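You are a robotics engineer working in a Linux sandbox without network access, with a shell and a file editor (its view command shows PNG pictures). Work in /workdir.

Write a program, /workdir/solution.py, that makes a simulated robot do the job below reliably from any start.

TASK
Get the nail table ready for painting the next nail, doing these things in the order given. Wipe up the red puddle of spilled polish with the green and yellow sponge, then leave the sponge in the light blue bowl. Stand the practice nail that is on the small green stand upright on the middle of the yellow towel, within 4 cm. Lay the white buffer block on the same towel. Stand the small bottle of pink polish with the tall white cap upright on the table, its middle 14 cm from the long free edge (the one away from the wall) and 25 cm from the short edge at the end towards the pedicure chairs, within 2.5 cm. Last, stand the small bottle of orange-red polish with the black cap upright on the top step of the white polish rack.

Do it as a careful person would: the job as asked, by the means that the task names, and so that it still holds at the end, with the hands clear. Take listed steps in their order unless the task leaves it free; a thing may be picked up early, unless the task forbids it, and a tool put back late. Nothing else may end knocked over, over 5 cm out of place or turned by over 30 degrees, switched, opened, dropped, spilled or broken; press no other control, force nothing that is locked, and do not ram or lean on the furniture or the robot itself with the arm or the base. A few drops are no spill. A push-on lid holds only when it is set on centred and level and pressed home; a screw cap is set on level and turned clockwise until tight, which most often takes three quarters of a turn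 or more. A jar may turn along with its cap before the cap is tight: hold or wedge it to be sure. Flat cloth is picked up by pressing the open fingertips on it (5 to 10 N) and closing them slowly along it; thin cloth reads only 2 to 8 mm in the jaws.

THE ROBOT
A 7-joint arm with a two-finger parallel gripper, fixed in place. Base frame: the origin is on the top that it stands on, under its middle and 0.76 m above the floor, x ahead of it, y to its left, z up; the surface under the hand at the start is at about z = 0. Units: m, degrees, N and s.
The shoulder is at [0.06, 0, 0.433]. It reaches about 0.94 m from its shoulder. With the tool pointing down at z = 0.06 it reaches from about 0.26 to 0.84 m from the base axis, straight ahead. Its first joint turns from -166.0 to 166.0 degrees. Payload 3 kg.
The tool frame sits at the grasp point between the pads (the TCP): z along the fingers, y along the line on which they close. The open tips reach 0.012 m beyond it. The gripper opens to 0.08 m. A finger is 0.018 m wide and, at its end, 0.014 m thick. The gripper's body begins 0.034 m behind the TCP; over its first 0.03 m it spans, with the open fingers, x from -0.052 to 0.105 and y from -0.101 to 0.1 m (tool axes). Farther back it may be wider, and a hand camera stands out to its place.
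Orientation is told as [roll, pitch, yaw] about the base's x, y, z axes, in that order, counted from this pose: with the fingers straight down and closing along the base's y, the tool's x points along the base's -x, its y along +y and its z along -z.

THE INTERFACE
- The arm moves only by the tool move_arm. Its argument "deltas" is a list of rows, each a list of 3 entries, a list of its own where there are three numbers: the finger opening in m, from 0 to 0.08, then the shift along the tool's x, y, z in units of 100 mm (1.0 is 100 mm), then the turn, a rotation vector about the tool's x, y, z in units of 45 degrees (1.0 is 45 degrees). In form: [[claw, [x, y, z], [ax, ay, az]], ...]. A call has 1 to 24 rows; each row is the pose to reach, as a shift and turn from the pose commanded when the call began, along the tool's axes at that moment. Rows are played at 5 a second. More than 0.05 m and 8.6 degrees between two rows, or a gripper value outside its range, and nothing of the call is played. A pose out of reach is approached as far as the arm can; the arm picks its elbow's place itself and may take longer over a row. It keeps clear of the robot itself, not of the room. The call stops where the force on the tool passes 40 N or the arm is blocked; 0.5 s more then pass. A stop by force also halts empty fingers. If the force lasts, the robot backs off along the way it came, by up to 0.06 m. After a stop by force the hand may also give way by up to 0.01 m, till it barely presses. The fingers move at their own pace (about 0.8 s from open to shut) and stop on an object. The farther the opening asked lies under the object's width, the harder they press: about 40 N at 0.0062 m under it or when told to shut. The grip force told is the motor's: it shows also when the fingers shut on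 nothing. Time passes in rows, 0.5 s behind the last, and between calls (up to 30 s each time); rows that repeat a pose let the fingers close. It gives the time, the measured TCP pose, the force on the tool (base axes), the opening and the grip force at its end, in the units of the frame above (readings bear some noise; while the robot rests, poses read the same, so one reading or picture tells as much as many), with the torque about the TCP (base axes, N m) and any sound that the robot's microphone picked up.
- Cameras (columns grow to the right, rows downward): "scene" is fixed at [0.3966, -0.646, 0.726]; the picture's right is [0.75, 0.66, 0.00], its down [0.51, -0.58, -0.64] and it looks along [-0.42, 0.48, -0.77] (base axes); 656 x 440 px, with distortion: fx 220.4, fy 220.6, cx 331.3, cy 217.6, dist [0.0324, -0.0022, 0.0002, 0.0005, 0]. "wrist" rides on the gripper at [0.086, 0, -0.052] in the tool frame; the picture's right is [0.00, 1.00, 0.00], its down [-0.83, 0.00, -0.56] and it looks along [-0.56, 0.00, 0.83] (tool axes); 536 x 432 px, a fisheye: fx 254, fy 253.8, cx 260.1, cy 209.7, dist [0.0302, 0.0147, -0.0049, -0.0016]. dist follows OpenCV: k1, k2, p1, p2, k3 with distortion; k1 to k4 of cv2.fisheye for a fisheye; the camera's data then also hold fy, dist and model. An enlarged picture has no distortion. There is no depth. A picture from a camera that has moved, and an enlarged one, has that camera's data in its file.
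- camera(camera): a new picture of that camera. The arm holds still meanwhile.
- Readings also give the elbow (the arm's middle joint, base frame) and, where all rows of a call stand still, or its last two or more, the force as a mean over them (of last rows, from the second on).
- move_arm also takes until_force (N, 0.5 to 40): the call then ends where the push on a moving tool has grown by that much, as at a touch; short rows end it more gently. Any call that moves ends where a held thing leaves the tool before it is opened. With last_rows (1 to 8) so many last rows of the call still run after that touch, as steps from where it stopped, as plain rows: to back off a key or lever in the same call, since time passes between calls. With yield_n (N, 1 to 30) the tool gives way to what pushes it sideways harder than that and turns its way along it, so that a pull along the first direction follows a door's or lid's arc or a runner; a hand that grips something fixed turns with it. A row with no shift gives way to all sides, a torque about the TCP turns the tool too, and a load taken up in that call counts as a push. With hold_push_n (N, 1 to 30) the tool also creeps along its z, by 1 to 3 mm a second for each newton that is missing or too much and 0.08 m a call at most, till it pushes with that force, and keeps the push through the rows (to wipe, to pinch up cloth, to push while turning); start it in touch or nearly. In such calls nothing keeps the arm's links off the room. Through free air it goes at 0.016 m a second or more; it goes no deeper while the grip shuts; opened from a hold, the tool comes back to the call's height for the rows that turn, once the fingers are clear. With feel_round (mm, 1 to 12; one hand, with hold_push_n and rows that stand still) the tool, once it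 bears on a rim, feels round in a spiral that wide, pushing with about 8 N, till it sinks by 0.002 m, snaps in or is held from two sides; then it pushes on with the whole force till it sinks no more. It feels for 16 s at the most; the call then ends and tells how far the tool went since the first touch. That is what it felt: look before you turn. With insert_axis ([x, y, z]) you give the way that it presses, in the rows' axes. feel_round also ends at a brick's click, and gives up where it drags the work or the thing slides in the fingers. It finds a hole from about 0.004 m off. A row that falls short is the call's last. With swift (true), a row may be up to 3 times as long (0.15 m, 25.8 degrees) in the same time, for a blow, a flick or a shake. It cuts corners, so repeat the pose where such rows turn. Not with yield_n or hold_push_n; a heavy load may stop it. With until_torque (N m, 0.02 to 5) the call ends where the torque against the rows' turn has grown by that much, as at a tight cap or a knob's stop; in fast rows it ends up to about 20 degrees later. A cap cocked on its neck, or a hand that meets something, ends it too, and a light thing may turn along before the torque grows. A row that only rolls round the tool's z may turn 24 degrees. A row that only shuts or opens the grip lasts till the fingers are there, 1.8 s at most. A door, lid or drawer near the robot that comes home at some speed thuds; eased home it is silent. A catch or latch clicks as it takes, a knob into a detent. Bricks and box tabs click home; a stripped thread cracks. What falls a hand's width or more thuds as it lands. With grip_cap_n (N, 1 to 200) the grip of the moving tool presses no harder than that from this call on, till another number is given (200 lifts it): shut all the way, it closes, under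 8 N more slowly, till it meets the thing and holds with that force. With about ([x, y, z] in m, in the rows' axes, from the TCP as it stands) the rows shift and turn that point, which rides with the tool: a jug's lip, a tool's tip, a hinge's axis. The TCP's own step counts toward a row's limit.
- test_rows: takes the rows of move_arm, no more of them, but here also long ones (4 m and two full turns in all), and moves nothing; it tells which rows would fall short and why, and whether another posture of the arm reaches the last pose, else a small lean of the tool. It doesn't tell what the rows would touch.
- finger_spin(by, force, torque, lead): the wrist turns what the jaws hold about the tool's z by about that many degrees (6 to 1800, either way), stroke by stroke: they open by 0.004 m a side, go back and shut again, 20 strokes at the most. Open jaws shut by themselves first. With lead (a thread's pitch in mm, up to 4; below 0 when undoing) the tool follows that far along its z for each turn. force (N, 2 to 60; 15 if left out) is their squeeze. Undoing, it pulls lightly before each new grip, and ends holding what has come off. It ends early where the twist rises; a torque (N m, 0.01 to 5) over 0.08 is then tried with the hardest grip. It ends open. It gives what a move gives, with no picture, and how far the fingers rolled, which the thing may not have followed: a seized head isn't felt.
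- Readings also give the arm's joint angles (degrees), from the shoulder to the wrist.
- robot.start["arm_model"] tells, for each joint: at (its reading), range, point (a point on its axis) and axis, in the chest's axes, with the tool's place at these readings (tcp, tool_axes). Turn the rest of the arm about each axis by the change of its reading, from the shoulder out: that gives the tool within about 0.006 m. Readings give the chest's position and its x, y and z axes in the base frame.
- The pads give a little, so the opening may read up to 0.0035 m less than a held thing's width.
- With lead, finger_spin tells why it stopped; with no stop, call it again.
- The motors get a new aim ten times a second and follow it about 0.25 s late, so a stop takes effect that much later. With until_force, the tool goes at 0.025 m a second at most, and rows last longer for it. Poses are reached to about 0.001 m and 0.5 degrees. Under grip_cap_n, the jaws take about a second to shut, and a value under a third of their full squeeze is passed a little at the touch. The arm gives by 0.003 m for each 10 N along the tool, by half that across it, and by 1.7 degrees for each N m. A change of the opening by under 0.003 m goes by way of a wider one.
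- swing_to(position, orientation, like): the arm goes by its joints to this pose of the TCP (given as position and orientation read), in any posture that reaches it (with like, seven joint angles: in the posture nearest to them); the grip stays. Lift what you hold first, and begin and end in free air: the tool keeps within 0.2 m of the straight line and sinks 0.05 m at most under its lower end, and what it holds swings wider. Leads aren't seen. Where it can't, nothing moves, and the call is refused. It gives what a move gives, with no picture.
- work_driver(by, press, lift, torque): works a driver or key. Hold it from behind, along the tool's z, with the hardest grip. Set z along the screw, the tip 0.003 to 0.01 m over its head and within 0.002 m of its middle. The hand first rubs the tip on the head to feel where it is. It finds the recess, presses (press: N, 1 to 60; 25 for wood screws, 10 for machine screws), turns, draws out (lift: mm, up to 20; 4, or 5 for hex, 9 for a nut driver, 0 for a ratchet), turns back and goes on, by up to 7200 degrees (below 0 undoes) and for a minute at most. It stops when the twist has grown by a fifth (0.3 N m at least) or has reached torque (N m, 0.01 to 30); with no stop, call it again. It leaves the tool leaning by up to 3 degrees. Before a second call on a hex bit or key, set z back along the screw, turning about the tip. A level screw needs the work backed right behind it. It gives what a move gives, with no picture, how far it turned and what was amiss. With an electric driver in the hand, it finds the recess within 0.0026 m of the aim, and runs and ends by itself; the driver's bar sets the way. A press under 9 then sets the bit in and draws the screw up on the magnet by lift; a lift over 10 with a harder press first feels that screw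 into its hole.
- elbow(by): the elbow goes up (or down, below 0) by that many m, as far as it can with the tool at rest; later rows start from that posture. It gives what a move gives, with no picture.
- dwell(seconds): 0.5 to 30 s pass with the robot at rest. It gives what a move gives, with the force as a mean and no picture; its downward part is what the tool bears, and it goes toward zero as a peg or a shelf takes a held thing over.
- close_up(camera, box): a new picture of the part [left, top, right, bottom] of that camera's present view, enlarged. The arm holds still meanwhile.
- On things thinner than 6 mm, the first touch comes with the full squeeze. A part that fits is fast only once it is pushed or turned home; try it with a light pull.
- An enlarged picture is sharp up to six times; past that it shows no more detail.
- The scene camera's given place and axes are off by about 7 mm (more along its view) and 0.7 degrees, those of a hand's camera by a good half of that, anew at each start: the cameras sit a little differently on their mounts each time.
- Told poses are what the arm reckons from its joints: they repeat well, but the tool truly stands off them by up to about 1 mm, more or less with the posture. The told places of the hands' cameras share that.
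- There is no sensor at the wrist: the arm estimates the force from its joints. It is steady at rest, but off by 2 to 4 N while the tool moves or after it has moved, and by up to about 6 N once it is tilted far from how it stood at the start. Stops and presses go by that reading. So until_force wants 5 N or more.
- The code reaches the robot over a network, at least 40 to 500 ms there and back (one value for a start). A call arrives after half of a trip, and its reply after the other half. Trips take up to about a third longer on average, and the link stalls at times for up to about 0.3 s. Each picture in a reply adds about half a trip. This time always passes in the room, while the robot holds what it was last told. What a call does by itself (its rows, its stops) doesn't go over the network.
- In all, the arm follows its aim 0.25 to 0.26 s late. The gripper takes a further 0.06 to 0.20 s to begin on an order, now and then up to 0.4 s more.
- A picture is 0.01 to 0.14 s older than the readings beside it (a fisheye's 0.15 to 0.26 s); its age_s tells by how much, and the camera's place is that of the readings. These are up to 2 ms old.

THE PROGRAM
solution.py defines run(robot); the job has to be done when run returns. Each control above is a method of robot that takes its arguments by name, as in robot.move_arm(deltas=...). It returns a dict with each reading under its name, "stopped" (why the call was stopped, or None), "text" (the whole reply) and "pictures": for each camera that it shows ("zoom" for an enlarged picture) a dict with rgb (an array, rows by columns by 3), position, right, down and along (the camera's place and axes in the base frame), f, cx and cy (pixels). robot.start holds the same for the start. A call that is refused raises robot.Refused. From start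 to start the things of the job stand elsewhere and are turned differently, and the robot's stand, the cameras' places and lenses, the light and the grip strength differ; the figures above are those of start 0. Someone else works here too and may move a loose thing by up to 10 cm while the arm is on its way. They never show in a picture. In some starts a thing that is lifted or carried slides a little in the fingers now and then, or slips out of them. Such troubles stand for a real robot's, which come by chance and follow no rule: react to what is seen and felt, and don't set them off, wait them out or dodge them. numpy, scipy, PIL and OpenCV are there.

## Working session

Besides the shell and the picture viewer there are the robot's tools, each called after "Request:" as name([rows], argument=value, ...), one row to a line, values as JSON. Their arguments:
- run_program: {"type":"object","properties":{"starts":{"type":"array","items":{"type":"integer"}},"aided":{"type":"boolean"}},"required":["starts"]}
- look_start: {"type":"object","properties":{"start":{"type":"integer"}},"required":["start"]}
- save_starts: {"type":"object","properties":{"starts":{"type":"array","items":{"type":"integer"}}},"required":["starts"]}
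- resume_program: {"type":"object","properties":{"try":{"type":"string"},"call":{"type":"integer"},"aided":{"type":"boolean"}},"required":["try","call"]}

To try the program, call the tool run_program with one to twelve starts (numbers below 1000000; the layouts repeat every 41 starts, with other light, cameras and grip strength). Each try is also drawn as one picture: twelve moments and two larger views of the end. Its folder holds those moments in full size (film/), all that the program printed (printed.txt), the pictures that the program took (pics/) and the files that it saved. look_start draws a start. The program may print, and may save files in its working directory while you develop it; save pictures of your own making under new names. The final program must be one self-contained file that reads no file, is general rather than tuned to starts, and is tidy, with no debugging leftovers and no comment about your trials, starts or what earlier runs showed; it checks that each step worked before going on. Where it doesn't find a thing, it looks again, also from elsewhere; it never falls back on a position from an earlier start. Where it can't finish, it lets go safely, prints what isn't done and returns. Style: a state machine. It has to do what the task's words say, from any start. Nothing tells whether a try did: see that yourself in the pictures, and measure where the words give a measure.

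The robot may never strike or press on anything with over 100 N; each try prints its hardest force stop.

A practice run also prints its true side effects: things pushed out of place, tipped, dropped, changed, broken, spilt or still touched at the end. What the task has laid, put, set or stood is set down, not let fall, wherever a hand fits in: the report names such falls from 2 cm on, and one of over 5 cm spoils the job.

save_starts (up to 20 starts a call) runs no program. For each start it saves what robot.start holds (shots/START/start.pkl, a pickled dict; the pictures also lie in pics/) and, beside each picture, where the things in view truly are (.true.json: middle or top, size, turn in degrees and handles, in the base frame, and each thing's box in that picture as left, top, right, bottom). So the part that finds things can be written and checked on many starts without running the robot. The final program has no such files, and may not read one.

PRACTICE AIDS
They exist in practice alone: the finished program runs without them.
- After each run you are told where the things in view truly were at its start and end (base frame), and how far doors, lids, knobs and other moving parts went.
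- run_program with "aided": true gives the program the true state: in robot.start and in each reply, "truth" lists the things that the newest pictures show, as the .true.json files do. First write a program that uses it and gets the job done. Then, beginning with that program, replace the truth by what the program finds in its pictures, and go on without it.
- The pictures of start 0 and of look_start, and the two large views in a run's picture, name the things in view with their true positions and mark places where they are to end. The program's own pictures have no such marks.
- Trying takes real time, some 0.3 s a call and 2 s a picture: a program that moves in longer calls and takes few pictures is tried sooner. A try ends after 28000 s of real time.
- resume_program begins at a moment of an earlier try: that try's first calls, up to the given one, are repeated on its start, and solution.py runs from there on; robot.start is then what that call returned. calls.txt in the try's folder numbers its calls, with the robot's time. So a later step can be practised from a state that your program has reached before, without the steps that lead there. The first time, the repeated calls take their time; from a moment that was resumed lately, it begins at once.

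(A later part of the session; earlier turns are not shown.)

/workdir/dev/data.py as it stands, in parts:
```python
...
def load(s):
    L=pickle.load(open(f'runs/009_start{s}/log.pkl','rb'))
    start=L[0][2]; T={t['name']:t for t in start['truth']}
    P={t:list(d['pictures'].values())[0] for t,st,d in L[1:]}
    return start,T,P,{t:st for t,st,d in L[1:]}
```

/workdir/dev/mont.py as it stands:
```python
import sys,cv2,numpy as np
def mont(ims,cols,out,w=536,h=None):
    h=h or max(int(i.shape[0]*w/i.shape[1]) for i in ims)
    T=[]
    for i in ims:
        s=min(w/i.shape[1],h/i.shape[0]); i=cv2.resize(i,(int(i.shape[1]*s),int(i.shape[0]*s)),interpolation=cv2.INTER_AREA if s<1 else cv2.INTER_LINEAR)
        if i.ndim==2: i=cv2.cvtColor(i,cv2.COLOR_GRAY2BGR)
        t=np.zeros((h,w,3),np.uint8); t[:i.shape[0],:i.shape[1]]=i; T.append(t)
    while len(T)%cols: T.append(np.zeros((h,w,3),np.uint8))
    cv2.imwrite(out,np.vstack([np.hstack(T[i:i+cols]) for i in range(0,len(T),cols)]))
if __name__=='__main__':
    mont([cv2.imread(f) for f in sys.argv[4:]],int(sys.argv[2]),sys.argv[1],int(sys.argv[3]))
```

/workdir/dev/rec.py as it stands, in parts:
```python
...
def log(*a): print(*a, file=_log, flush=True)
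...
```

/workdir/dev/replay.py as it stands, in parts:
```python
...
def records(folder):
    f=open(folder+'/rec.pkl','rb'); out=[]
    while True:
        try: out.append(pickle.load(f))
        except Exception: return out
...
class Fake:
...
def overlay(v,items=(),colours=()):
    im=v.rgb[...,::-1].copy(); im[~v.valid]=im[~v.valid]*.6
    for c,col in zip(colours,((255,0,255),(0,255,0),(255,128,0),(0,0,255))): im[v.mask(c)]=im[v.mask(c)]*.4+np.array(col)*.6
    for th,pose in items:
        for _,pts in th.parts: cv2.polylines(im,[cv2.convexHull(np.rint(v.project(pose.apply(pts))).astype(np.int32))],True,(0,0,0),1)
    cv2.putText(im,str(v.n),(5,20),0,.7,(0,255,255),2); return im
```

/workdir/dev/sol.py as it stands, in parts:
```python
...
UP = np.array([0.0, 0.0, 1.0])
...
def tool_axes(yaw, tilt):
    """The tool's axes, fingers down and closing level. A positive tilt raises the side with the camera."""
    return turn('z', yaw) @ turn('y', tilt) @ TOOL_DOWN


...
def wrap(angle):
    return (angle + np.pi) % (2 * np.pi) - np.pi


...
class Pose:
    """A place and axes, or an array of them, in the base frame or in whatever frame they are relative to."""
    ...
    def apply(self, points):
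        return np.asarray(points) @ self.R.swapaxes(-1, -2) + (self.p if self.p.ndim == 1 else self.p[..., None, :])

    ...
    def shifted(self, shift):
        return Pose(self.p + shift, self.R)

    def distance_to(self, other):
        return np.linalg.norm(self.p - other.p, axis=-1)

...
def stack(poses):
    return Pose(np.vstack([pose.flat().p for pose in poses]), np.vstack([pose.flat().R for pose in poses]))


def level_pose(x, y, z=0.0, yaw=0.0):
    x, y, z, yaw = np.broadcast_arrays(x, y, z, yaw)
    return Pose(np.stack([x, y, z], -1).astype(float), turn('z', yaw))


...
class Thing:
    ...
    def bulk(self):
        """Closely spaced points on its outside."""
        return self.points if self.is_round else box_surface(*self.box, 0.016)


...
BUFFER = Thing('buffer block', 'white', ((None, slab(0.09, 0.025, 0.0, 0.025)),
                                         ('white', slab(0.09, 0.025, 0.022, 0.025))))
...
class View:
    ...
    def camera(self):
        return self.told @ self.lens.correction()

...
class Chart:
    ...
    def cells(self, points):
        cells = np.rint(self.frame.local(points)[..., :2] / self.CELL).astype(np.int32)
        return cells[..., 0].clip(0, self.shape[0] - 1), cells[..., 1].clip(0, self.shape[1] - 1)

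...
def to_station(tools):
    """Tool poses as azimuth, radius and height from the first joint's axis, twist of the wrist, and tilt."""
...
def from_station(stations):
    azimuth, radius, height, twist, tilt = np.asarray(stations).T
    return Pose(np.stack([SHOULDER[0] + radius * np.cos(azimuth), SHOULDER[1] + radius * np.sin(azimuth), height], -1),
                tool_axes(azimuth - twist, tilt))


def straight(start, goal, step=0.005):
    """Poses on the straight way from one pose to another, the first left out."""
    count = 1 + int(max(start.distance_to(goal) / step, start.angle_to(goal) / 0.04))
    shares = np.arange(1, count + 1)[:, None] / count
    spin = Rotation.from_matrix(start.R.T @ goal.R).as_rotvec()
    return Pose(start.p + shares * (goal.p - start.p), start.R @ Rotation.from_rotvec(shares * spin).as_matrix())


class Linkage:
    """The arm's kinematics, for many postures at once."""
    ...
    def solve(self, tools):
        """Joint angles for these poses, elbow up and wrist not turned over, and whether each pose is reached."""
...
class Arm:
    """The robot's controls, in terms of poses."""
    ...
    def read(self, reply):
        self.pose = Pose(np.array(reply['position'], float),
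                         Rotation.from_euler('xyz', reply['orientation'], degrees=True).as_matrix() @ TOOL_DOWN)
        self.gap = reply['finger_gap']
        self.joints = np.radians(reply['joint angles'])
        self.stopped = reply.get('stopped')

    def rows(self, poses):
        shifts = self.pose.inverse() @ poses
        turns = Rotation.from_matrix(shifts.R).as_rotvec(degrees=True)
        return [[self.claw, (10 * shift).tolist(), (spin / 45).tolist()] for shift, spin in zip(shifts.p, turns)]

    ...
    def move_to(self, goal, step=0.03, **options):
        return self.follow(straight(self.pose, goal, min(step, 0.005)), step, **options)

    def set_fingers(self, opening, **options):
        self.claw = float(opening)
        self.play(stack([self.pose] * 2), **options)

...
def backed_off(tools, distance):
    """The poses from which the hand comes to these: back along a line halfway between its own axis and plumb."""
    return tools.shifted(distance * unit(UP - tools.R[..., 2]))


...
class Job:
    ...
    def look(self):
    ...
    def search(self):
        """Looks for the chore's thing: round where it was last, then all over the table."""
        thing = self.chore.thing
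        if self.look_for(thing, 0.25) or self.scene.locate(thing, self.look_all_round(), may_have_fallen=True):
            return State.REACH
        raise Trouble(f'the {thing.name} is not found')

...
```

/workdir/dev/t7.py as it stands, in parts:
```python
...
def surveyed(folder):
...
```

```bash
cd /workdir; sed -n 128,260p runs/024_start98/log.txt | grep -A9 "^DRAG" | sed 's/move_//; s/q=\[[^]]*\]//' | cut -c1-260; echo ======; grep -m1 -A14 "^DRAG" runs/024_start107/log.txt | sed 's/q=\[[^]]*\]//' | cut -c1-260;  echo ======; grep -A60 "^REACH \[practice" runs/024_start67/log.txt | head -75 | sed 's/q=\[[^]]*\]//' | cut -c1-200
```

```text
DRAG [buffer block] cpu=18
   78  1 t=138 p=[-0.0459  0.2587  0.068 ] F=[-0.5  0.9  0.3] gap=0.0000   
   79  11 t=141 p=[-0.0495  0.2494  0.0408] F=[-1.6  0.6  2.3] gap=0.0000  {'until_force': 5} stopped in row 9: the force on the tool changed by as much as was asked; the commanded pose now lies on the row's line, as far along as the tool got
      inhand [-14. -30.  24.   0.]
   80  20 t=146 p=[0.023  0.2431 0.0407] F=[-1.   0.4  0.3] gap=0.0000  {'until_force': 20, 'hold_push_n': 6} stopped in row 12: the force on the tool passed its limit at 40 N (the readings are from after the stop); the commanded pose is now the measured one
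      inhand [-13. -27.  25.   0.]
   81  5 t=147 p=[0.0286 0.2672 0.1168] F=[-1.   0.9 -0.2] gap=0.0000   
   82  2 t=148 p=[0.0287 0.2674 0.1169] F=[-0.9  0.4 -0.3] gap=0.0453   
   83 camera
  find buffer block n=1 score=0.97 [0.048 0.231 0.   ] yaw=156 up=1.00 err [ 0.2 -2. ] tyaw=156
--
DRAG [buffer block] cpu=31
   106  1 t=191 p=[0.0485 0.2398 0.0686] F=[0.1 0.8 1.2] gap=0.0000   
      inhand [-26.   1.  49.   0.]
   107  12 t=193 p=[0.0504 0.2312 0.0407] F=[-1.   0.6  0.7] gap=0.0000  {'until_force': 5} stopped in row 9: the force on the tool changed by as much as was asked; the commanded pose now lies on the row's line, as far along as the tool got
      inhand [-18.   2.  22.   0.]
   108  19 t=195 p=[0.0438 0.2359 0.0405] F=[-1.8  0.1  0.1] gap=0.0000  {'until_force': 20, 'hold_push_n': 6} stopped in row 6: the force on the tool passed its limit at 40 N (the readings are from after the stop); the commanded pose is now the measured one
   109  5 t=198 p=[0.0409 0.2606 0.1173] F=[-0.2  0.1 -1. ] gap=0.0000   
   110  2 t=199 p=[0.0409 0.2606 0.1172] F=[-0.1  0.3 -0.3] gap=0.0450   
   111 camera
  find buffer block n=1 score=0.98 [0.043 0.236 0.   ] yaw=156 up=1.00 err [ 0.8 -1.4] tyaw=157
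--
DRAG [buffer block] cpu=44
   135  1 t=243 p=[0.0424 0.244  0.0695] F=[0.7 0.4 0.3] gap=0.0000   
      inhand [-27.   1.  50.   0.]
   136  11 t=245 p=[0.0437 0.2357 0.0406] F=[-0.5  1.2  0.9] gap=0.0000  {'until_force': 5} stopped in row 9: the force on the tool changed by as much as was asked; the commanded pose now lies on the row's line, as far along as the tool got
      inhand [-17.   1.  22.   0.]
   137  20 t=247 p=[0.0393 0.2376 0.0407] F=[-1.2  0.8  2. ] gap=0.0000  {'until_force': 20, 'hold_push_n': 6} stopped in row 6: the force on the tool changed by as much as was asked; the commanded pose now lies on the row's line, as far along as the tool got
   138  5 t=249 p=[0.0365 0.2617 0.1165] F=[-0.2  0.3  0. ] gap=0.0000   
   139  2 t=250 p=[0.0365 0.2617 0.1163] F=[-0.2  0.2  0.3] gap=0.0450   
   140 camera
  find buffer block n=1 score=0.98 [0.035 0.241 0.   ] yaw=156 up=1.00 err [ 0.1 -0.4] tyaw=157
--
DRAG [buffer block] cpu=50
   145  1 t=260 p=[0.0197 0.255  0.0681] F=[-0.6  0.   0.1] gap=0.0000   
      inhand [-19. -13.  54.   0.]
======
DRAG [sponge] cpu=9
   36 move_ 1 t=69 p=[ 0.1087 -0.1737  0.0743] F=[-0.4 -1.5  1.4] gap=0.0000   
      inhand [36.  3. 46.  0.]
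   37 move_ 12 t=72 p=[ 0.1061 -0.1652  0.0449] F=[-0.9 -0.9  2.9] gap=0.0000  {'until_force': 5} stopped in row 10: the force on the tool changed by as much as was asked; the commanded pose now lies on the row's line, as far along as the tool got
      inhand [26.  3. 17.  0.]
   38 move_ 17 t=77 p=[ 0.1051 -0.2122  0.0345] F=[ 1.5  4.3 13.2] gap=0.0000  {'until_force': 20, 'hold_push_n': 6} stopped in row 15: the force on the tool changed by as much as was asked; the commanded pose now lies on the row's line, as far along as the to
      inhand [ 5. -1. 18.  0.]
   39 move_ 5 t=79 p=[ 0.1103 -0.2377  0.1075] F=[-0.4 -2.2 -0.1] gap=0.0000   
      truth: sponge [ 0.105 -0.206  0.017] -> [ 0.107 -0.185  0.016] tilt None
   40 move_ 2 t=80 p=[ 0.1103 -0.2377  0.1073] F=[ 0.  -1.1 -1.6] gap=0.0800   
   41 camera
  find sponge n=1 score=0.96 [ 0.107 -0.184  0.   ] yaw=2 up=1.00 err [0.1 1.4] 
REACH [sponge] cpu=9
  plan p=[ 0.107 -0.172  0.046] az=-75 r=0.18 tw=-177 tilt=-35 cost=38 hold None open 0.0  DRAG [ 0.0189 -0.088   0.    ] clear [0.0302]
  path n=1 top=0.12 cost=1.1
======
REACH [practice nail] cpu=8
  plan p=[0.315 0.3   0.024] az=50 r=0.39 tw=4 tilt=20 cost=6 hold [0.    0.    0.024] open 0.043   clear [0.0237]
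  path n=5 top=0.19 cost=5.5
   53 swing 0 t=98 p=[ 0.2525 -0.2441  0.1902] F=[-1.   0.  -1.6] gap=0.0720   
   54 swing 0 t=100 p=[ 0.387  -0.1054  0.1898] F=[ 0.  -0.1 -1.4] gap=0.0720   
   55 swing 0 t=102 p=[0.421  0.1026 0.1896] F=[ 0.7 -1.1 -1. ] gap=0.0720   
   56 swing 0 t=105 p=[0.3245 0.3097 0.1899] F=[0.9 0.  0. ] gap=0.0720   
   57 swing 0 t=106 p=[0.3249 0.3093 0.1032] F=[ 1.3 -0.7 -0.2] gap=0.0720   
   58 camera
  find practice nail n=1 score=0.90 [0.315 0.301 0.   ] yaw=25 up=1.00 err [-0.7  1.4] tyaw=-155
   59 move_ 2 t=108 p=[0.3203 0.3072 0.065 ] F=[ 0.5 -0.7 -0.5] gap=0.0600   
      truth: practice nail on the green stand [0.316 0.3   0.013] -> [0.385 0.305 0.013] tilt 0
   60 camera
      truth: practice nail on the green stand [0.385 0.305 0.013] -> [0.406 0.306 0.013] tilt 0
  find practice nail n=1 score=-0.18 [0.332 0.398 0.   ] yaw=26 up=1.00 err [-74.3  91.5] tyaw=-149
!!! Trouble('the practice nail is not seen under the hand')
RECOVER [practice nail] cpu=10
   61 move_ 2 t=110 p=[0.3203 0.3071 0.0649] F=[ 0.3 -0.8 -0.5] gap=0.0600   
   62 move_ 5 t=112 p=[0.3299 0.3173 0.144 ] F=[ 1.2 -1.  -2.1] gap=0.0600   
SEARCH [practice nail] cpu=10
  chosen p=[0.32  0.305 0.217] az=50 r=0.40 tw=10 tilt=0 clear [0.08]
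  path n=1 top=0.22 cost=1.4
   63 swing 0 t=114 p=[0.3203 0.3049 0.2169] F=[-0.3 -0.1 -0.6] gap=0.0600   
   64 camera
  chosen p=[0.379 0.325 0.206] az=46 r=0.46 tw=-154 tilt=-20 clear [0.08]
  path n=3 top=0.21 cost=2.9
   65 swing 0 t=118 p=[0.3393 0.3132 0.213 ] F=[-0.4 -0.6 -0.5] gap=0.0600   
   66 swing 0 t=120 p=[0.3595 0.3189 0.2094] F=[-0.6 -0.6 -1.3] gap=0.0600   
   67 swing 0 t=122 p=[0.3792 0.3249 0.2051] F=[ 0.2 -0.8 -1.3] gap=0.0600   
   68 camera
  find practice nail n=2 score=0.88 [0.406 0.306 0.   ] yaw=31 up=1.00 err [-0.4  0.3] tyaw=-149
REACH [practice nail] cpu=11
  plan p=[0.406 0.306 0.024] az=42 r=0.46 tw=-65 tilt=20 cost=10 hold [0.    0.    0.024] open 0.046   clear [0.0179]
  path n=3 top=0.17 cost=2.7
   69 swing 0 t=126 p=[0.3904 0.3227 0.1673] F=[-0.4 -0.4 -0.5] gap=0.0600   
   70 swing 0 t=129 p=[0.4017 0.3194 0.1301] F=[ 0.2  0.  -1.2] gap=0.0600   
   71 swing 0 t=130 p=[0.4019 0.3204 0.1026] F=[ 2.  -0.8  0.2] gap=0.0600   
   72 camera
  find practice nail n=1 score=0.86 [0.405 0.307 0.   ] yaw=32 up=1.00 err [-0.7  0.9] tyaw=-149
   73 move_ 2 t=132 p=[0.4032 0.3133 0.0658] F=[ 0.8 -0.7  0.4] gap=0.0480   
   74 camera
  find practice nail n=1 score=0.90 [0.405 0.307 0.   ] yaw=33 up=1.00 err [-0.8  1.1] tyaw=-149
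GRIP [practice nail] cpu=12
   75 move_ 9 t=135 p=[0.4051 0.3071 0.0235] F=[ 0.7 -0.9 -0.2] gap=0.0472  {'until_force': 7} 
   76 move_ 2 t=138 p=[0.4051 0.307  0.0234] F=[ 0.6 -0.8  0. ] gap=0.0222  {'grip_cap_n': 15} 
      inhand [-2. -1. 10.  0.]
   77 move_ 5 t=140 p=[0.4009 0.3204 0.102 ] F=[-0.1  0.1 -1. ] gap=0.0220   
CARRY [practice nail] cpu=12
  chosen p=[0.287 0.78  0.029] az=74 r=0.81 tw=-176 tilt=20 clear [0.08]
  path n=4 top=0.23 cost=6.9
   78 swing 0 t=142 p=[0.4009 0.3202 0.2298] F=[ 0.9 -0.8 -0.4] gap=0.0220   
   79 swing 0 t=144 p=[0.3904 0.5405 0.2301] F=[-0.2 -0.5 -0.3] gap=0.0220   
   80 swing 0 t=146 p=[0.2817 0.7671 0.2296] F=[-1.3 -0.7 -1.2] gap=0.0220   
   81 swing 0 t=148 p=[0.2825 0.7669 0.1078] F=[-0.7  0.6 -0.9] gap=0.0220   
   82 camera
SET_DOWN [practice nail] cpu=13
   83 move_ 3 t=150 p=[0.2843 0.7744 0.0589] F=[-0.5  0.  -0.2] gap=0.0220   
   84 move_ 11 t=153 p=[0.2867 0.7822 0.0275] F=[ 0.2  0.8 -0.1] gap=0.0220  {'until_force': 5} stopped in row 11: the force on the tool changed by as much as was asked; the commanded pose now lies on
      inhand [-2.  1.  9.  4.]
   85 move_ 2 t=154 p=[0.2865 0.7804 0.0262] F=[ 0.7  0.2 -1. ] gap=0.0420   
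   86 move_ 5 t=156 p=[0.2814 0.7679 0.1053] F=[-0.3 -0.4 -1.3] gap=0.0420   
CHECK_PLACE [practice nail] cpu=13
   87 camera
  find practice nail n=1 score=0.90 [0.285 0.783 0.005] yaw=1 up=1.00 err [-1.  -0.1] tyaw=-2
REACH [buffer block] cpu=13
  plan p=[0.128 0.249 0.04 ] az=75 r=0.26 tw=9 tilt=25 cost=54 hold None open 0.0  DRAG [-0.0349  0.0024  0.    ] clear [0.012]
  path n=3 top=0.12 cost=4.6
   88 swing 0 t=165 p=[0.232  0.6004 0.109 ] F=[-0.1  1.1  0. ] gap=0.0420   
   89 swing 0 t=168 p=[0.1835 0.4322 0.1131] F=[ 1.   0.6 -0.4] gap=0.0420   
   90 swing 0 t=169 p=[0.135  0.2638 0.118 ] F=[ 1.6  0.4 -1.1] gap=0.0420   
   91 camera
  find buffer block n=1 score=0.98 [0.129 0.252 0.   ] yaw=6 up=1.00 err [-1.1  0.2] tyaw=7
   92 move_ 2 t=171 p=[0.1313 0.2575 0.0802] F=[ 0.4 -0.3 -0.1] gap=0.0288   
   93 camera
  find buffer block n=1 score=0.98 [0.13  0.253 0.   ] yaw=6 up=1.00 err [-0.5  0.5] tyaw=7
```

```bash
cd /workdir; cat > dev/drags.py <<'EOF'
import re,glob,numpy as np,sys
def arr(s): return np.array(list(map(float,s.split())))
for f in sorted(glob.glob('runs/0*_start*/log.txt')):
    if int(f[5:8])<int(sys.argv[1]): continue
    L=open(f).read().split('\n')
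    for i,l in enumerate(L):
        if l.startswith('DRAG'):
            j=max(k for k in range(i) if L[k].startswith('  plan')); pl=L[j]
            fi=[x for x in L[j:i] if x.startswith('  find')][-1]
            nx=[x for x in L[i:] if x.startswith('  find')][0]
            g=lambda x:(arr(re.search(r'score=\S+ \[([^\]]*)\]',x)[1]),float(re.search(r'yaw=(\S+)',x)[1]))
            try: (p,y),(q,y2)=g(fi),g(nx)
            except: continue
            sh=arr(re.search(r'DRAG \[([^\]]*)\]',pl)[1]); gp=arr(re.search(r'p=\[([^\]]*)\]',pl)[1])
            az,tw,ti=[float(re.search(k+r'=(\S+)',pl)[1]) for k in('az','tw','tilt')]
            lean=az-tw+(0 if ti>0 else 180); d=np.degrees(np.arctan2(sh[1],sh[0])); w=lambda a:(a+180)%360-180
            mv=[x for x in L[i:i+8] if 'hold_push' in x or "'until_force': 20" in x]
            st='' if not mv else 'JAM40' if '40 N' in mv[0] else 'stop20' if 'stopped' in mv[0] else ''
            tip=gp[:2]-.008*np.array([np.cos(np.radians(lean)),np.sin(np.radians(lean))])*0
            c,s=np.cos(np.radians(y)),np.sin(np.radians(y)); loc=np.array([[c,s],[-s,c]])@(tip-p[:2]); dl=w(d-y)
            print(f[5:-8],l[6:9],f'dir/len={dl:5.0f} dir/lean={w(d-lean):5.0f} tilt={abs(ti):.0f} spot={(loc*1000*np.sign([np.cos(np.radians(dl)),np.sin(np.radians(dl))])).round()} z={gp[2]} want={np.linalg.norm(sh):.3f} got={np.linalg.norm(q-p):.3f} dyaw={w(y2-y):.0f}',st)
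EOF
python dev/drags.py 14
```

```text
015_start15 spo dir/len=  178 dir/lean=  -43 tilt=30 spot=[15.  1.] z=0.046 want=0.090 got=0.042 dyaw=1 
015_start16 buf dir/len=  -97 dir/lean=  -15 tilt=30 spot=[-13.  -0.] z=0.04 want=0.130 got=0.001 dyaw=-1 
015_start16 buf dir/len=  -96 dir/lean=  -15 tilt=30 spot=[ 0. -1.] z=0.04 want=0.130 got=0.001 dyaw=0 
015_start16 buf dir/len=  -96 dir/lean=  -16 tilt=30 spot=[-0. -0.] z=0.04 want=0.130 got=0.003 dyaw=0 
015_start24 spo dir/len= -165 dir/lean=  -26 tilt=30 spot=[-0. -0.] z=0.046 want=0.035 got=0.033 dyaw=1 
015_start25 spo dir/len=   99 dir/lean=   -2 tilt=30 spot=[-0.  0.] z=0.046 want=0.090 got=0.094 dyaw=56 
015_start27 spo dir/len=   50 dir/lean=  -70 tilt=0 spot=[ 0. -1.] z=0.043 want=0.060 got=0.060 dyaw=0 
015_start33 spo dir/len=  178 dir/lean=   79 tilt=30 spot=[-1. -1.] z=0.046 want=0.090 got=0.087 dyaw=-1 
022_start46 spo dir/len=  120 dir/lean=   21 tilt=25 spot=[ -0. -15.] z=0.046 want=0.035 got=0.025 dyaw=1 
022_start56 spo dir/len= -160 dir/lean=  -21 tilt=35 spot=[ 0. 10.] z=0.046 want=0.060 got=0.012 dyaw=-14 stop20
022_start56 spo dir/len= -149 dir/lean=  -30 tilt=35 spot=[1. 1.] z=0.046 want=0.060 got=0.028 dyaw=-8 stop20
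022_start56 spo dir/len= -139 dir/lean=  -19 tilt=35 spot=[ -0. -11.] z=0.046 want=0.035 got=0.026 dyaw=5 
022_start57 buf dir/len=  -50 dir/lean=   10 tilt=35 spot=[-1. -0.] z=0.04 want=0.130 got=0.017 dyaw=1 stop20
022_start57 buf dir/len=  -60 dir/lean=   20 tilt=35 spot=[15. -0.] z=0.04 want=0.090 got=0.016 dyaw=1 JAM40
022_start62 spo dir/len=   40 dir/lean=  100 tilt=12 spot=[-4. -6.] z=0.045 want=0.060 got=0.058 dyaw=0 
022_start65 spo dir/len= -150 dir/lean=   10 tilt=35 spot=[-1. -1.] z=0.046 want=0.035 got=0.023 dyaw=-6 
022_start66 spo dir/len= -121 dir/lean=  100 tilt=35 spot=[ 15. -12.] z=0.046 want=0.035 got=0.033 dyaw=179 
022_start66 spo dir/len=   70 dir/lean=  -30 tilt=35 spot=[-29. -12.] z=0.046 want=0.035 got=0.026 dyaw=-170 
022_start74 spo dir/len= -160 dir/lean=   80 tilt=35 spot=[-0. 13.] z=0.046 want=0.035 got=0.032 dyaw=0 
022_start78 spo dir/len=  -69 dir/lean=   50 tilt=35 spot=[ -0. -11.] z=0.046 want=0.060 got=0.052 dyaw=-2 
024_start107 spo dir/len=  -91 dir/lean=  -10 tilt=35 spot=[ -1. -13.] z=0.046 want=0.090 got=0.007 dyaw=0 stop20
024_start107 spo dir/len=  -80 dir/lean=    0 tilt=35 spot=[  0. -13.] z=0.046 want=0.090 got=0.013 dyaw=2 stop20
024_start107 spo dir/len=  -90 dir/lean=  -10 tilt=35 spot=[  0. -13.] z=0.046 want=0.090 got=0.005 dyaw=-1 stop20
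024_start107 spo dir/len=  -80 dir/lean=   -0 tilt=35 spot=[ -0. -13.] z=0.046 want=0.060 got=0.002 dyaw=-1 stop20
024_start48 spo dir/len=  -20 dir/lean=   80 tilt=25 spot=[-15.  -3.] z=0.046 want=0.060 got=0.055 dyaw=1 
024_start63 spo dir/len=  -79 dir/lean=   -0 tilt=25 spot=[ -1. -14.] z=0.046 want=0.060 got=0.047 dyaw=5 
024_start67 buf dir/len=  170 dir/lean=  110 tilt=25 spot=[ 2. -4.] z=0.04 want=0.035 got=0.006 dyaw=0 JAM40
024_start98 buf dir/len= -160 dir/lean=  -80 tilt=35 spot=[-27.  -0.] z=0.04 want=0.180 got=0.069 dyaw=0 JAM40
024_start98 buf dir/len=  -20 dir/lean=   40 tilt=35 spot=[ 1. -1.] z=0.04 want=0.130 got=0.008 dyaw=0 JAM40
024_start98 buf dir/len=  -20 dir/lean=   40 tilt=35 spot=[ 1. -0.] z=0.04 want=0.130 got=0.010 dyaw=0 stop20
024_start98 buf dir/len= -161 dir/lean= -101 tilt=35 spot=[-15.  -1.] z=0.04 want=0.180 got=0.151 dyaw=0 
```

```bash
cd /workdir; cat > dev/probe4.py <<'EOF'


def run(robot):
    np.set_printoptions(precision=3,suppress=True)
    arm=Arm(robot); link=Linkage(robot.start); T={t['name']:t for t in robot.start['truth']}
    def see():
        for t in robot.camera(camera='wrist')['truth']: T[t['name']]=t
    def swing(p,via=True):
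        a,b=to_station(arm.pose),to_station(p); a[2]=b[2]=.25 if abs(a[0]-b[0])>.4 else .16
        for s in (list(np.linspace(a,b,3 if abs(a[0]-b[0])>.4 else 2)) if abs(a-b).max()>.4 else [])+[to_station(p)]:
            t=from_station(s[None]); arm.swing(t[0],link.solve(t)[0][0])
    azimuth, radius, _, twist, tilt = to_station(arm.pose)
    arm.move_to(from_station([azimuth, .38, 0.38, twist, tilt]), 0.04); see()
    arm.set_fingers(0.)
    sp=T['sponge']['centre']; mode=int(robot.start['pictures']['wrist']['f']*100)
    is_sp=abs(sp[0]-.386)<.002 or abs(sp[0]-.377)<.002
    name='sponge' if is_sp else 'white buffer block'; H=.031 if is_sp else .025
    def pose():
        t=T[name]
        if 'yaw' in t: y=np.radians(t['yaw'])
        else: c=np.array(t['corners'])[:,:2]; e=max([c[1]-c[0],c[2]-c[1]],key=np.linalg.norm); y=np.arctan2(e[1],e[0])
        return level_pose(*t['centre'][:2],0,y)
    swing(from_station(np.r_[to_station(pose())[:2],.2,0,0])); see(); home=pose().p.copy()
    if is_sp: E=[(m,dl,de,35,off) for dl,de,off in ((90,0,.012),(70,10,.012),(20,-20,0),(90,180,.012)) for m in ('plain','axis')]
    else: E=[(m,dl,de,ti,0) for dl,de,ti in ((20,40,35),(20,-80,35),(10,110,25),(0,0,35)) for m in ('plain','axis')]
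    for m,dl,de,tilt,off in E:
      for k in range(2):
        P=pose(); ds=[P.yaw+s*np.radians(dl)+h for s in (1,-1) for h in (0,np.pi)]
        tgt=home+[.0,.0,0]
        a=min(ds,key=lambda a:np.linalg.norm(P.p+.04*np.array([np.cos(a),np.sin(a),0])-tgt)); d=np.array([np.cos(a),np.sin(a),0])
        yaw=a-np.radians(de); ti=np.radians(tilt)
        if abs(wrap(yaw-to_station(P)[0]-.7))>np.pi/2: yaw+=np.pi; ti=-ti
        R=tool_axes(yaw,ti); tip=R@np.array([-.009*np.sign(ti),0,.012])
        G=Pose(P.p+[0,0,H]-off*np.sign(d@P.R[:,1])*P.R[:,1]-tip,R)
        swing(backed_off(G,.04)); see()
        if pose().distance_to(P)<.005: break
      arm.move_to(G.shifted(.012*UP),.01); arm.move_to(G.shifted(-.012*UP),.003,until_force=5); z0=arm.pose.p.copy(); st=bool(arm.stopped)
      s=arm.pose.shifted(-(.002 if is_sp else .0007)*UP*(m=='plain'))
      way=stack([s]*2+[straight(s,s.shifted(.05*d),.007)])
      try: r=robot.move_arm(deltas=arm.rows(way),until_force=20,**({'hold_push_n':5,'insert_axis':(-arm.pose.R[2]).tolist()} if m=='axis' else {}))
      except robot.Refused as e: print('REF',e); arm.move_to(backed_off(arm.pose,.05),.02); continue
      arm.read(r)
      o=f"{m} {dl} {de} {tilt} touch={st} sunk={(z0-G.p)[2]:.4f} tool={arm.pose.p-z0} F={r['ft_force']} {(r['stopped'] or '')[8:60]}"
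      arm.move_to(backed_off(arm.pose,.04),.02); see()
      print(o,'| thing',np.linalg.norm(pose().p-P.p).round(3),'dyaw',np.degrees(wrap(2*(pose().yaw-P.yaw))/2).round())
EOF
cat dev/sol.py dev/probe4.py > solution.py; python - <<'EOF'
import json,glob
for s in (6,13,26):
    for f in glob.glob(f'/workdir/shots/{s}/pics/*scene*.true.json'):
        d=json.load(open(f)); d=d if isinstance(d,list) else d['things']
        print(s,[(t['name'],t.get('centre')) for t in d if t['name'] in('sponge','white buffer block')])
EOF
```

```text
6 [('sponge', [0.323, 0.018, 0.016]), ('white buffer block', [0.172, 0.462, 0.013])]
13 [('sponge', [0.377, 0.005, 0.016]), ('white buffer block', [0.234, 0.512, 0.013])]
26 [('sponge', [0.386, 0.018, 0.016]), ('white buffer block', [0.13, 0.252, 0.013])]
```

Request:
run_program(starts=[6,26], aided=true)

```text
start 6: the program ran to its end; ended at 130 s after 81 calls; force stops 0; side effects: polish pink cap is still touched; sponge was laid on the spill, not wiped over it; picture: runs/025_start6/film.png
truly, at the start (base frame, m): sponge middle [0.323, 0.018, 0.016]; soak bowl middle [0.24, -0.21, 0.028], turned 0.0 degrees; practice nail on the green stand middle [0.324, 0.297, 0.013], turned 57.0 degrees; yellow hand towel middle [0.287, 0.782, 0.003], its own corners [[0.133, 0.632, 0.003], [0.415, 0.627, 0.003], [0.431, 0.914, 0.003], [0.148, 0.92, 0.003]], 100% lying open; white buffer block middle [0.172, 0.462, 0.013], turned -75.0 degrees; pink polish middle [0.2, 0.3, 0.025], turned -90.0 degrees; nail table top [0.255, 0.225, 0.0], turned 0.0 degrees; coral polish middle [0.26, 0.23, 0.025], turned -70.0 degrees; top step of the polish rack top [0.568, 0.174, 0.061], turned -17.0 degrees; lilac polish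 brush cap middle [0.534, 0.054, 0.104], turned -116.0 degrees; yellow polish brush cap middle [0.55, 0.107, 0.104], turned -96.0 degrees; teal polish brush cap middle [0.565, 0.159, 0.104], turned -111.0 degrees; lilac polish middle [0.534, 0.054, 0.087], turned -116.0 degrees; plum polish brush cap middle [0.471, 0.068, 0.054], turned -107.0 degrees; yellow polish middle [0.55, 0.107, 0.087], turned -96.0 degrees; navy polish brush cap middle [0.49, 0.13, 0.054], turned -98.0 degrees
truly, at the end (base frame, m): sponge middle [0.323, 0.018, 0.016]; soak bowl middle [0.24, -0.21, 0.028], turned 0.0 degrees; practice nail on the green stand middle [0.324, 0.297, 0.013], turned 57.0 degrees; yellow hand towel middle [0.287, 0.782, 0.003], its own corners [[0.133, 0.632, 0.003], [0.415, 0.627, 0.003], [0.431, 0.914, 0.003], [0.148, 0.92, 0.003]], 100% lying open; white buffer block middle [0.171, 0.443, 0.013], turned -77.0 degrees; pink polish middle [0.2, 0.296, 0.026], turned -90.0 degrees; nail table top [0.255, 0.225, 0.0], turned 0.0 degrees; coral polish middle [0.26, 0.23, 0.025], turned -70.0 degrees; pink polish brush cap middle [0.201, 0.294, 0.044], turned -90.0 degrees; coral polish brush cap middle [0.26, 0.23, 0.042], turned -70.0 degrees; nail lamp middle [0.4, 0.5, 0.049], turned 0.0 degrees; practice nail on the gold stand middle [0.185, 0.14, 0.013], turned 0.0 degrees; practice nail on the grey stand middle [0.197, 0.065, 0.013], turned 0.0 degrees; black polish brush cap middle [0.545, 0.317, 0.054], turned -104.0 degrees; black polish middle [0.545, 0.317, 0.037], turned -104.0 degrees; white polish brush cap middle [0.527, 0.254, 0.054], turned -100.0 degrees
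truly, parts that move: nail lamp key slides from 0 (shut) to 2 (open) mm: -0 at the start, -0 to -0 on the way, -0 at the end
plain 20 40 35 touch=True sunk=0.0002 tool=[ 0.027 -0.042 -0.   ] F=[-1.0, 0.9, 4.5]  | thing 0.04 dyaw 0.0
axis 20 40 35 touch=True sunk=0.0001 tool=[ 0.027 -0.042  0.   ] F=[-1.7, 0.7, 4.4]  | thing 0.043 dyaw 0.0
plain 20 -80 35 touch=True sunk=0.0002 tool=[ 0.006  0.049 -0.   ] F=[1.5, 1.9, 3.7]  | thing 0.043 dyaw -1.0
axis 20 -80 35 touch=True sunk=0.0003 tool=[ 0.026 -0.043 -0.   ] F=[-3.4, 2.4, 4.7]  | thing 0.048 dyaw 1.0
plain 10 110 25 touch=True sunk=0.0004 tool=[-0.02   0.047 -0.   ] F=[-2.1, 1.4, 3.7]  | thing 0.042 dyaw 0.0
axis 10 110 25 touch=True sunk=0.0002 tool=[ 0.002 -0.049 -0.   ] F=[-0.1, 3.7, 3.7]  | thing 0.036 dyaw 0.0
plain 0 0 35 touch=True sunk=0.0003 tool=[-0.012  0.049 -0.   ] F=[1.0, 0.5, 3.5]  | thing 0.039 dyaw -1.0
axis 0 0 35 touch=True sunk=0.0003 tool=[ 0.011 -0.048 -0.   ] F=[-1.6, 1.1, 3.3]  | thing 0.044 dyaw 1.0

start 26: the program ran to its end; ended at 167 s after 80 calls; force stops 0; side effects: none; picture: runs/025_start26/film.png
truly, at the start (base frame, m): sponge middle [0.386, 0.018, 0.016]; soak bowl middle [0.251, -0.232, 0.028], turned 67.0 degrees; practice nail on the green stand middle [0.316, 0.3, 0.013], turned -155.0 degrees; yellow hand towel middle [0.287, 0.782, 0.003], its own corners [[0.133, 0.632, 0.003], [0.415, 0.627, 0.003], [0.431, 0.914, 0.003], [0.148, 0.92, 0.003]], 100% lying open; white buffer block middle [0.13, 0.252, 0.013], turned 7.0 degrees; pink polish middle [0.2, 0.3, 0.025], turned -90.0 degrees; nail table top [0.255, 0.225, 0.0], turned 0.0 degrees; coral polish middle [0.26, 0.23, 0.025], turned -70.0 degrees; top step of the polish rack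 top [0.585, 0.14, 0.061], turned 0.0 degrees; pink polish brush cap middle [0.2, 0.3, 0.042], turned -90.0 degrees; nail lamp key middle [0.36, 0.5, 0.099], slid to -0.0 (shut 0.0, open 0.002); coral polish brush cap middle [0.26, 0.23, 0.042], turned -70.0 degrees; nail lamp middle [0.4, 0.5, 0.049], turned 0.0 degrees; practice nail on the gold stand middle [0.185, 0.14, 0.013], turned 0.0 degrees; black polish brush cap middle [0.523, 0.27, 0.054], turned -88.0 degrees; black polish middle [0.523, 0.27, 0.037], turned -88.0 degrees
truly, at the end (base frame, m): sponge middle [0.382, 0.013, 0.016]; soak bowl middle [0.251, -0.232, 0.028], turned 67.0 degrees; yellow hand towel middle [0.287, 0.782, 0.003], its own corners [[0.133, 0.632, 0.003], [0.415, 0.627, 0.003], [0.431, 0.914, 0.003], [0.148, 0.92, 0.003]], 100% lying open; white buffer block middle [0.13, 0.252, 0.013], turned 7.0 degrees; top step of the polish rack top [0.585, 0.14, 0.061], turned 0.0 degrees; cotton swab middle [0.325, -0.06, 0.003], turned 0.0 degrees; cotton swab middle [0.325, -0.082, 0.003], turned 4.0 degrees; remover dish middle [0.418, -0.095, 0.017], turned -6.0 degrees; cotton swab middle [0.325, -0.103, 0.003], turned 8.0 degrees; plum polish brush cap middle [0.523, 0.01, 0.054], turned -90.0 degrees; navy polish brush cap middle [0.523, 0.075, 0.054], turned -82.0 degrees; plum polish middle [0.523, 0.01, 0.037], turned -90.0 degrees; navy polish middle [0.523, 0.075, 0.037], turned -82.0 degrees; practice nail on the black stand middle [0.209, -0.01, 0.013], turned 0.0 degrees; mint polish brush cap middle [0.523, 0.14, 0.054], turned -101.0 degrees; practice nail on the grey stand middle [0.197, 0.065, 0.013], turned 0.0 degrees
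truly, parts that move: nail lamp key slides from 0 (shut) to 2 (open) mm: -0 at the start, -0 to -0 on the way, -0 at the end
plain 90 0 35 touch=True sunk=-0.0017 tool=[-0.03   0.039 -0.002] F=[0.6, -2.6, 5.1]  | thing 0.048 dyaw 0.0
axis 90 0 35 touch=True sunk=-0.0040 tool=[ 0.029 -0.039 -0.001] F=[-2.5, 3.9, 5.0]  | thing 0.048 dyaw 0.0
plain 70 10 35 touch=True sunk=-0.0020 tool=[ 0.041 -0.026 -0.002] F=[-2.7, 1.8, 4.0]  | thing 0.048 dyaw 1.0
axis 70 10 35 touch=True sunk=-0.0027 tool=[-0.043  0.025 -0.001] F=[2.9, 0.3, 5.2]  | thing 0.048 dyaw -1.0
plain 20 -20 35 touch=True sunk=-0.0050 tool=[ 0.025  0.041 -0.002] F=[-2.6, -3.4, 6.4]  | thing 0.048 dyaw 1.0
axis 20 -20 35 touch=True sunk=0.0002 tool=[-0.026 -0.043 -0.003] F=[1.3, 2.9, 3.5]  | thing 0.05 dyaw 0.0
plain 90 180 35 touch=True sunk=-0.0031 tool=[-0.032  0.037 -0.001] F=[1.5, -1.9, 5.1]  | thing 0.046 dyaw -1.0
axis 90 180 35 touch=True sunk=-0.0012 tool=[ 0.032 -0.038 -0.002] F=[-2.4, 1.3, 4.0]  | thing 0.046 dyaw 0.0
```

```bash
cd /workdir; grep -v "^   [0-9]" runs/024_start54/log.txt | grep -v "path\|chosen" | sed -n '/^REACH \[buffer/,/^CARRY \[buffer/p' | cut -c1-200 | awk 'NR<16 || NR>40'; grep "truth:" runs/024_start54/log.txt; sed -n '/^GRIP \[pink/,/^GRIP \[pink.*/p' runs/024_start53/log.txt | head -12 | cut -c1-220
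```

```text
REACH [buffer block] cpu=12
  plan p=[0.219 0.503 0.016] az=72 r=0.53 tw=39 tilt=0 cost=2 hold [-0.015 -0.     0.016] open 0.045   clear [0.02]
  find buffer block n=1 score=0.94 [0.233 0.512 0.   ] yaw=33 up=1.00 err [-1.3  0. ] tyaw=-147
  find buffer block n=1 score=0.93 [0.335 0.548 0.   ] yaw=-3 up=1.00 err [101.   36.3] tyaw=-147
!!! Trouble('the hand has no room to take the buffer block')
RECOVER [buffer block] cpu=18
SEARCH [buffer block] cpu=18
  find buffer block n=2 score=0.90 [0.232 0.512 0.   ] yaw=32 up=1.00 err [-1.6 -0.1] tyaw=-147
REACH [buffer block] cpu=19
  plan p=[0.22  0.504 0.016] az=72 r=0.53 tw=40 tilt=0 cost=3 hold [-0.015 -0.     0.016] open 0.045   clear [0.02]
  find buffer block n=1 score=0.95 [0.23 0.51 0.  ] yaw=33 up=1.00 err [-3.7 -1.6] tyaw=-147
  find buffer block n=1 score=0.91 [0.333 0.547 0.   ] yaw=-3 up=1.00 err [99.  35.1] tyaw=-147
!!! Trouble('the hand has no room to take the buffer block')
RECOVER [buffer block] cpu=25
SEARCH [buffer block] cpu=25
REACH [buffer block] cpu=45
  plan p=[0.22  0.504 0.016] az=72 r=0.53 tw=40 tilt=0 cost=3 hold [-0.015 -0.     0.016] open 0.045   clear [0.02]
  find buffer block n=1 score=0.95 [0.231 0.511 0.   ] yaw=33 up=1.00 err [-3.3 -1.3] tyaw=-147
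  find buffer block n=1 score=0.90 [0.334 0.548 0.   ] yaw=-2 up=1.00 err [99.6 35.9] tyaw=-147
!!! Trouble('the hand has no room to take the buffer block')
RECOVER [buffer block] cpu=50
SEARCH [buffer block] cpu=50
  find buffer block n=2 score=0.90 [0.232 0.512 0.   ] yaw=32 up=1.00 err [-2.  -0.4] tyaw=-147
REACH [buffer block] cpu=50
  plan p=[0.219 0.504 0.016] az=72 r=0.53 tw=40 tilt=0 cost=3 hold [-0.015 -0.     0.016] open 0.045   clear [0.02]
  find buffer block n=1 score=0.95 [0.231 0.511 0.   ] yaw=33 up=1.00 err [-2.8 -1.3] tyaw=-147
  find buffer block n=1 score=0.89 [0.333 0.547 0.   ] yaw=-3 up=1.00 err [98.7 34.7] tyaw=-147
!!! Trouble('the hand has no room to take the buffer block')
RECOVER [buffer block] cpu=55
SEARCH [buffer block] cpu=55
  find buffer block n=2 score=0.90 [0.233 0.512 0.   ] yaw=32 up=1.00 err [-1.3 -0.3] tyaw=-147
REACH [buffer block] cpu=56
  plan p=[0.22  0.504 0.016] az=72 r=0.53 tw=40 tilt=0 cost=3 hold [-0.015 -0.     0.016] open 0.045   clear [0.02]
  find buffer block n=1 score=0.94 [0.23  0.511 0.   ] yaw=33 up=1.00 err [-3.7 -1.5] tyaw=-147
  find buffer block n=1 score=0.87 [0.234 0.513 0.   ] yaw=33 up=1.00 err [0.  0.8] tyaw=-147
GRIP [buffer block] cpu=58
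      inhand [-15.  -0.   4.   0.]
CARRY [buffer block] cpu=58
GRIP [pink polish] cpu=15
   96 move_ 9 t=163 p=[0.199  0.3008 0.0586] F=[ 0.  -0.7 -0.1] gap=0.0418 q=[ 66  30  -1 155  -8   6  -1] {'until_force': 7} 
   97 move_ 2 t=165 p=[0.1991 0.3008 0.0586] F=[ 0.1 -0.5  0. ] gap=0.0211 q=[ 66  30  -1 155  -8   6  -1] {'grip_cap_n': 20} 
      inhand [-5. -0. 33.  2.]
   98 move_ 5 t=167 p=[0.2002 0.308  0.1382] F=[ 0.6  0.3 -0.6] gap=0.0000 q=[ 63  12   2 159  -6  19  -2]  stopped in row 5: the held thing left the tool; the commanded pose is now the measured one
!!! Trouble('the pink polish has left the fingers')
RECOVER [pink polish] cpu=15
   99 move_ 2 t=168 p=[0.2005 0.3073 0.1383] F=[ 0.7 -0.3 -1.6] gap=0.0418 q=[ 63  12   2 159  -6  19  -2]  
   100 move_ 2 t=169 p=[0.2016 0.3096 0.1599] F=[ 0.1 -0.5 -1.3] gap=0.0418 q=[ 62   8   3 159  -5  23  -3]  
SEARCH [pink polish] cpu=15
  chosen p=[0.214 0.385 0.201] az=68 r=0.42 tw=-12 tilt=20 clear [0.08]
  path n=1 top=0.20 cost=1.3
```

```bash
cd /workdir; cat dev/t7.py dev/replay.py | cut -c1-260
```

```text
"""plans the whole job from the survey of recorded tries"""
from replay import *
def surveyed(folder):
    recs=records(folder); job=Job(Fake(recs,None)); views=[]
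    for n,k,d in recs[1:]:
        if isinstance(d,dict) and 'position' in d: job.arm.read(d)
        if n=='camera':
            job.arm.picture=lambda:d['pictures']['wrist']; v=job.look(); v.rgb=d['pictures']['wrist']['rgb']; v.n=len(views); views.append(v)
            if len(views)==11: break
    job.lens.find_tint(views[:3]); job.lens.calibrate(views[:3]); f=guess_table(views[:3]); job.lens.calibrate(views); job.settle(fit_table(views,f)); sc=job.scene
    ok=[sc.locate(t,views) for t in THINGS]; assert all(ok),ok
    sc.slot=find_slot(views,sc.poses[RACK]); job.spill=sc.puddle=find_puddle(views,sc.chart); sc.map_clutter(views); job.views=views
    job.truth={t['name']:t for t in recs[0][2].get('truth',[])}
    return job
def f2(t): s = to_station(t); return f'r={s[1]:.2f} tw={np.degrees(s[3]):.0f} ti={np.degrees(s[4]):.0f}'
def plan_all(job):
    sc=job.scene
    def go(g,pts,ld):
        P,Q=job.planner.path(job.arm.pose,job.arm.joints,backed_off(g,HOVER),pts,ld); c=job.planner.way_cost(np.vstack([job.arm.joints,Q]),pts,ld); job.arm.pose,job.arm.joints=P[-1],Q[-1]
        return f'[{len(P)} {P.p[:,2].max():.2f} {c:.0f} j5,6={np.degrees(Q[-1][4]):.0f},{np.degrees(Q[-1][5]):.0f}]'
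    while job.chores:
        t0=time.time(); th=job.chore.thing; o=th.name[:4]
        try:
            job.plan_grip(); o+=f' {f2(job.goal)} off={job.next_hold.p[0]} op={job.opening:.3f} c={sc.room.clearance(job.goal[None],hand_points(job.opening))[0]:.3f}'
            sc.furnish(); o+=go(job.goal,hand_points(.05),False)
            job.held=job.next_hold; sc.furnish(th)
            for site in ([job.wipe_site()] if th is SPONGE else [])+[job.place_site()]:
                st,_=job.choose(site,job.held[None]); g=st@job.held
                o+=f' | {f2(g)} c={sc.room.clearance(g[None],hand_points(site.gap))[0]:.3f}'+go(g,np.vstack([hand_points(.04),job.held.local(th.bulk)]),True)
            sc.poses[th]=st
        except Trouble as e: o+=' !!! '+str(e)
        print('  ',o,f'{time.time()-t0:.1f}s'); job.chores.pop(0); job.spill=job.spill*False; job.held=None
if __name__=='__main__':
    import replay as R; R.__dict__['_log']=open('/dev/null','w')
    for f in sys.argv[1:]:
        job=surveyed('runs/'+f); n=job.scene.poses[NAIL]; t=job.truth[TRUE[NAIL.name]]
        print(f,'nail',(n.p[:2]-t['centre'][:2]).round(4),round(np.degrees(n.yaw)-t['yaw'])%180,round(agreement(NAIL,n,job.views),2)); plan_all(job)
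"""replay(folder): runs the current source against the recorded replies; stops where the calls differ."""
import sys,pickle,os; sys.path.insert(0,'/workdir/dev')
exec(open('/workdir/dev/sol.py').read()+open('/workdir/dev/rec.py').read(),globals())
from mont import mont
time.sleep=lambda s:None
def records(folder):
    f=open(folder+'/rec.pkl','rb'); out=[]
    while True:
        try: out.append(pickle.load(f))
        except Exception: return out
class End(BaseException): pass
class Fake:
    class Refused(Exception): pass
    def __init__(s,recs,upto): s.recs=recs; s.start=recs[0][2]; s.i=0; s.upto=upto or len(recs)-1
    def __getattr__(s,name):
        def call(**kw):
            s.i+=1
            if s.i>s.upto or s.recs[s.i][0]!=name: raise End(f'call {s.i}: {name} vs {s.recs[min(s.i,len(s.recs)-1)][0]}')
            d=s.recs[s.i][2]
            if isinstance(d,str): raise s.Refused(d)
            return d
        return call
def replay(folder,upto=None):
    global _log
    _log=open('/workdir/dev/replay.txt','w'); job=Job(Rec(Fake(records(folder),upto),None))
    job.seen=[]; look=job.look
    def l(): v=look(); v.n=job.robot.n; v.rgb=job.robot.r.recs[job.robot.r.i][2]['pictures']['wrist']['rgb']; job.seen.append(v); return v
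    job.look=l
    try: job.run()
    except End as e: print('end:',e)
    return job

def overlay(v,items=(),colours=()):
    im=v.rgb[...,::-1].copy(); im[~v.valid]=im[~v.valid]*.6
    for c,col in zip(colours,((255,0,255),(0,255,0),(255,128,0),(0,0,255))): im[v.mask(c)]=im[v.mask(c)]*.4+np.array(col)*.6
    for th,pose in items:
        for _,pts in th.parts: cv2.polylines(im,[cv2.convexHull(np.rint(v.project(pose.apply(pts))).astype(np.int32))],True,(0,0,0),1)
    cv2.putText(im,str(v.n),(5,20),0,.7,(0,255,255),2); return im
```

```bash
cd /workdir; grep -n -B1 "score=0.93 \[0.335" runs/024_start54/log.txt; cat > dev/t21.py <<'EOF'
from replay import *
recs=records('runs/024_start54'); job=Job(Fake(recs,None))
import t7
j=t7.surveyed('runs/024_start54')
n=int(sys.argv[1]); ims=[]
for k in (n-2,n):
    for nm,kw,d in recs[1:k+1]:
        if isinstance(d,dict) and 'position' in d: j.arm.read(d)
    j.arm.picture=lambda:recs[k][2]['pictures']['wrist']; v=j.look(); v.rgb=recs[k][2]['pictures']['wrist']['rgb']; v.n=k
    ims.append(overlay(v,[(BUFFER,level_pose(.335,.548,0,-.05)),(BUFFER,level_pose(.234,.512,0,.576))],['white']))
cv2.imwrite('dev/o.png',np.hstack(ims))
print(j.scene.clutter[j.scene.chart.cells(level_pose(.335,.548,0,-.05).apply(BUFFER.bulk[::7]))])
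EOF
python dev/t21.py $(grep -B1 "score=0.93 \[0.335" runs/024_start54/log.txt | head -1 | awk '{print $1}')
```

```text
140-   79 camera
141:  find buffer block n=1 score=0.93 [0.335 0.548 0.   ] yaw=-3 up=1.00 err [101.   36.3] tyaw=-147
  cal [ 3.9 -0.9 -0.4  1.6  5.9  3.9]
  cal [ 2.2 -0.9 -3.1 -0.7  6.4  7.3]
  find towel n=11 score=0.89 [0.291 0.792 0.   ] yaw=87 up=1.00 err  
  find polish rack n=11 score=0.80 [0.582 0.164 0.   ] yaw=-8 up=1.00 err  
  find bowl n=11 score=0.90 [ 0.239 -0.222  0.   ] yaw=140 up=1.00 err  
  find sponge n=11 score=0.97 [0.377 0.005 0.   ] yaw=12 up=1.00 err  
  find practice nail n=11 score=0.79 [0.322 0.345 0.   ] yaw=28 up=1.00 err  
  find buffer block n=11 score=0.87 [0.232 0.511 0.   ] yaw=33 up=1.00 err  
  find pink polish n=11 score=0.88 [0.201 0.3   0.   ] yaw=100 up=1.00 err  
  find orange-red polish n=11 score=0.69 [0.261 0.23  0.   ] yaw=1 up=1.00 err  
[0.    0.096 0.104 0.    0.104 0.104 0.    0.096 0.104]
```

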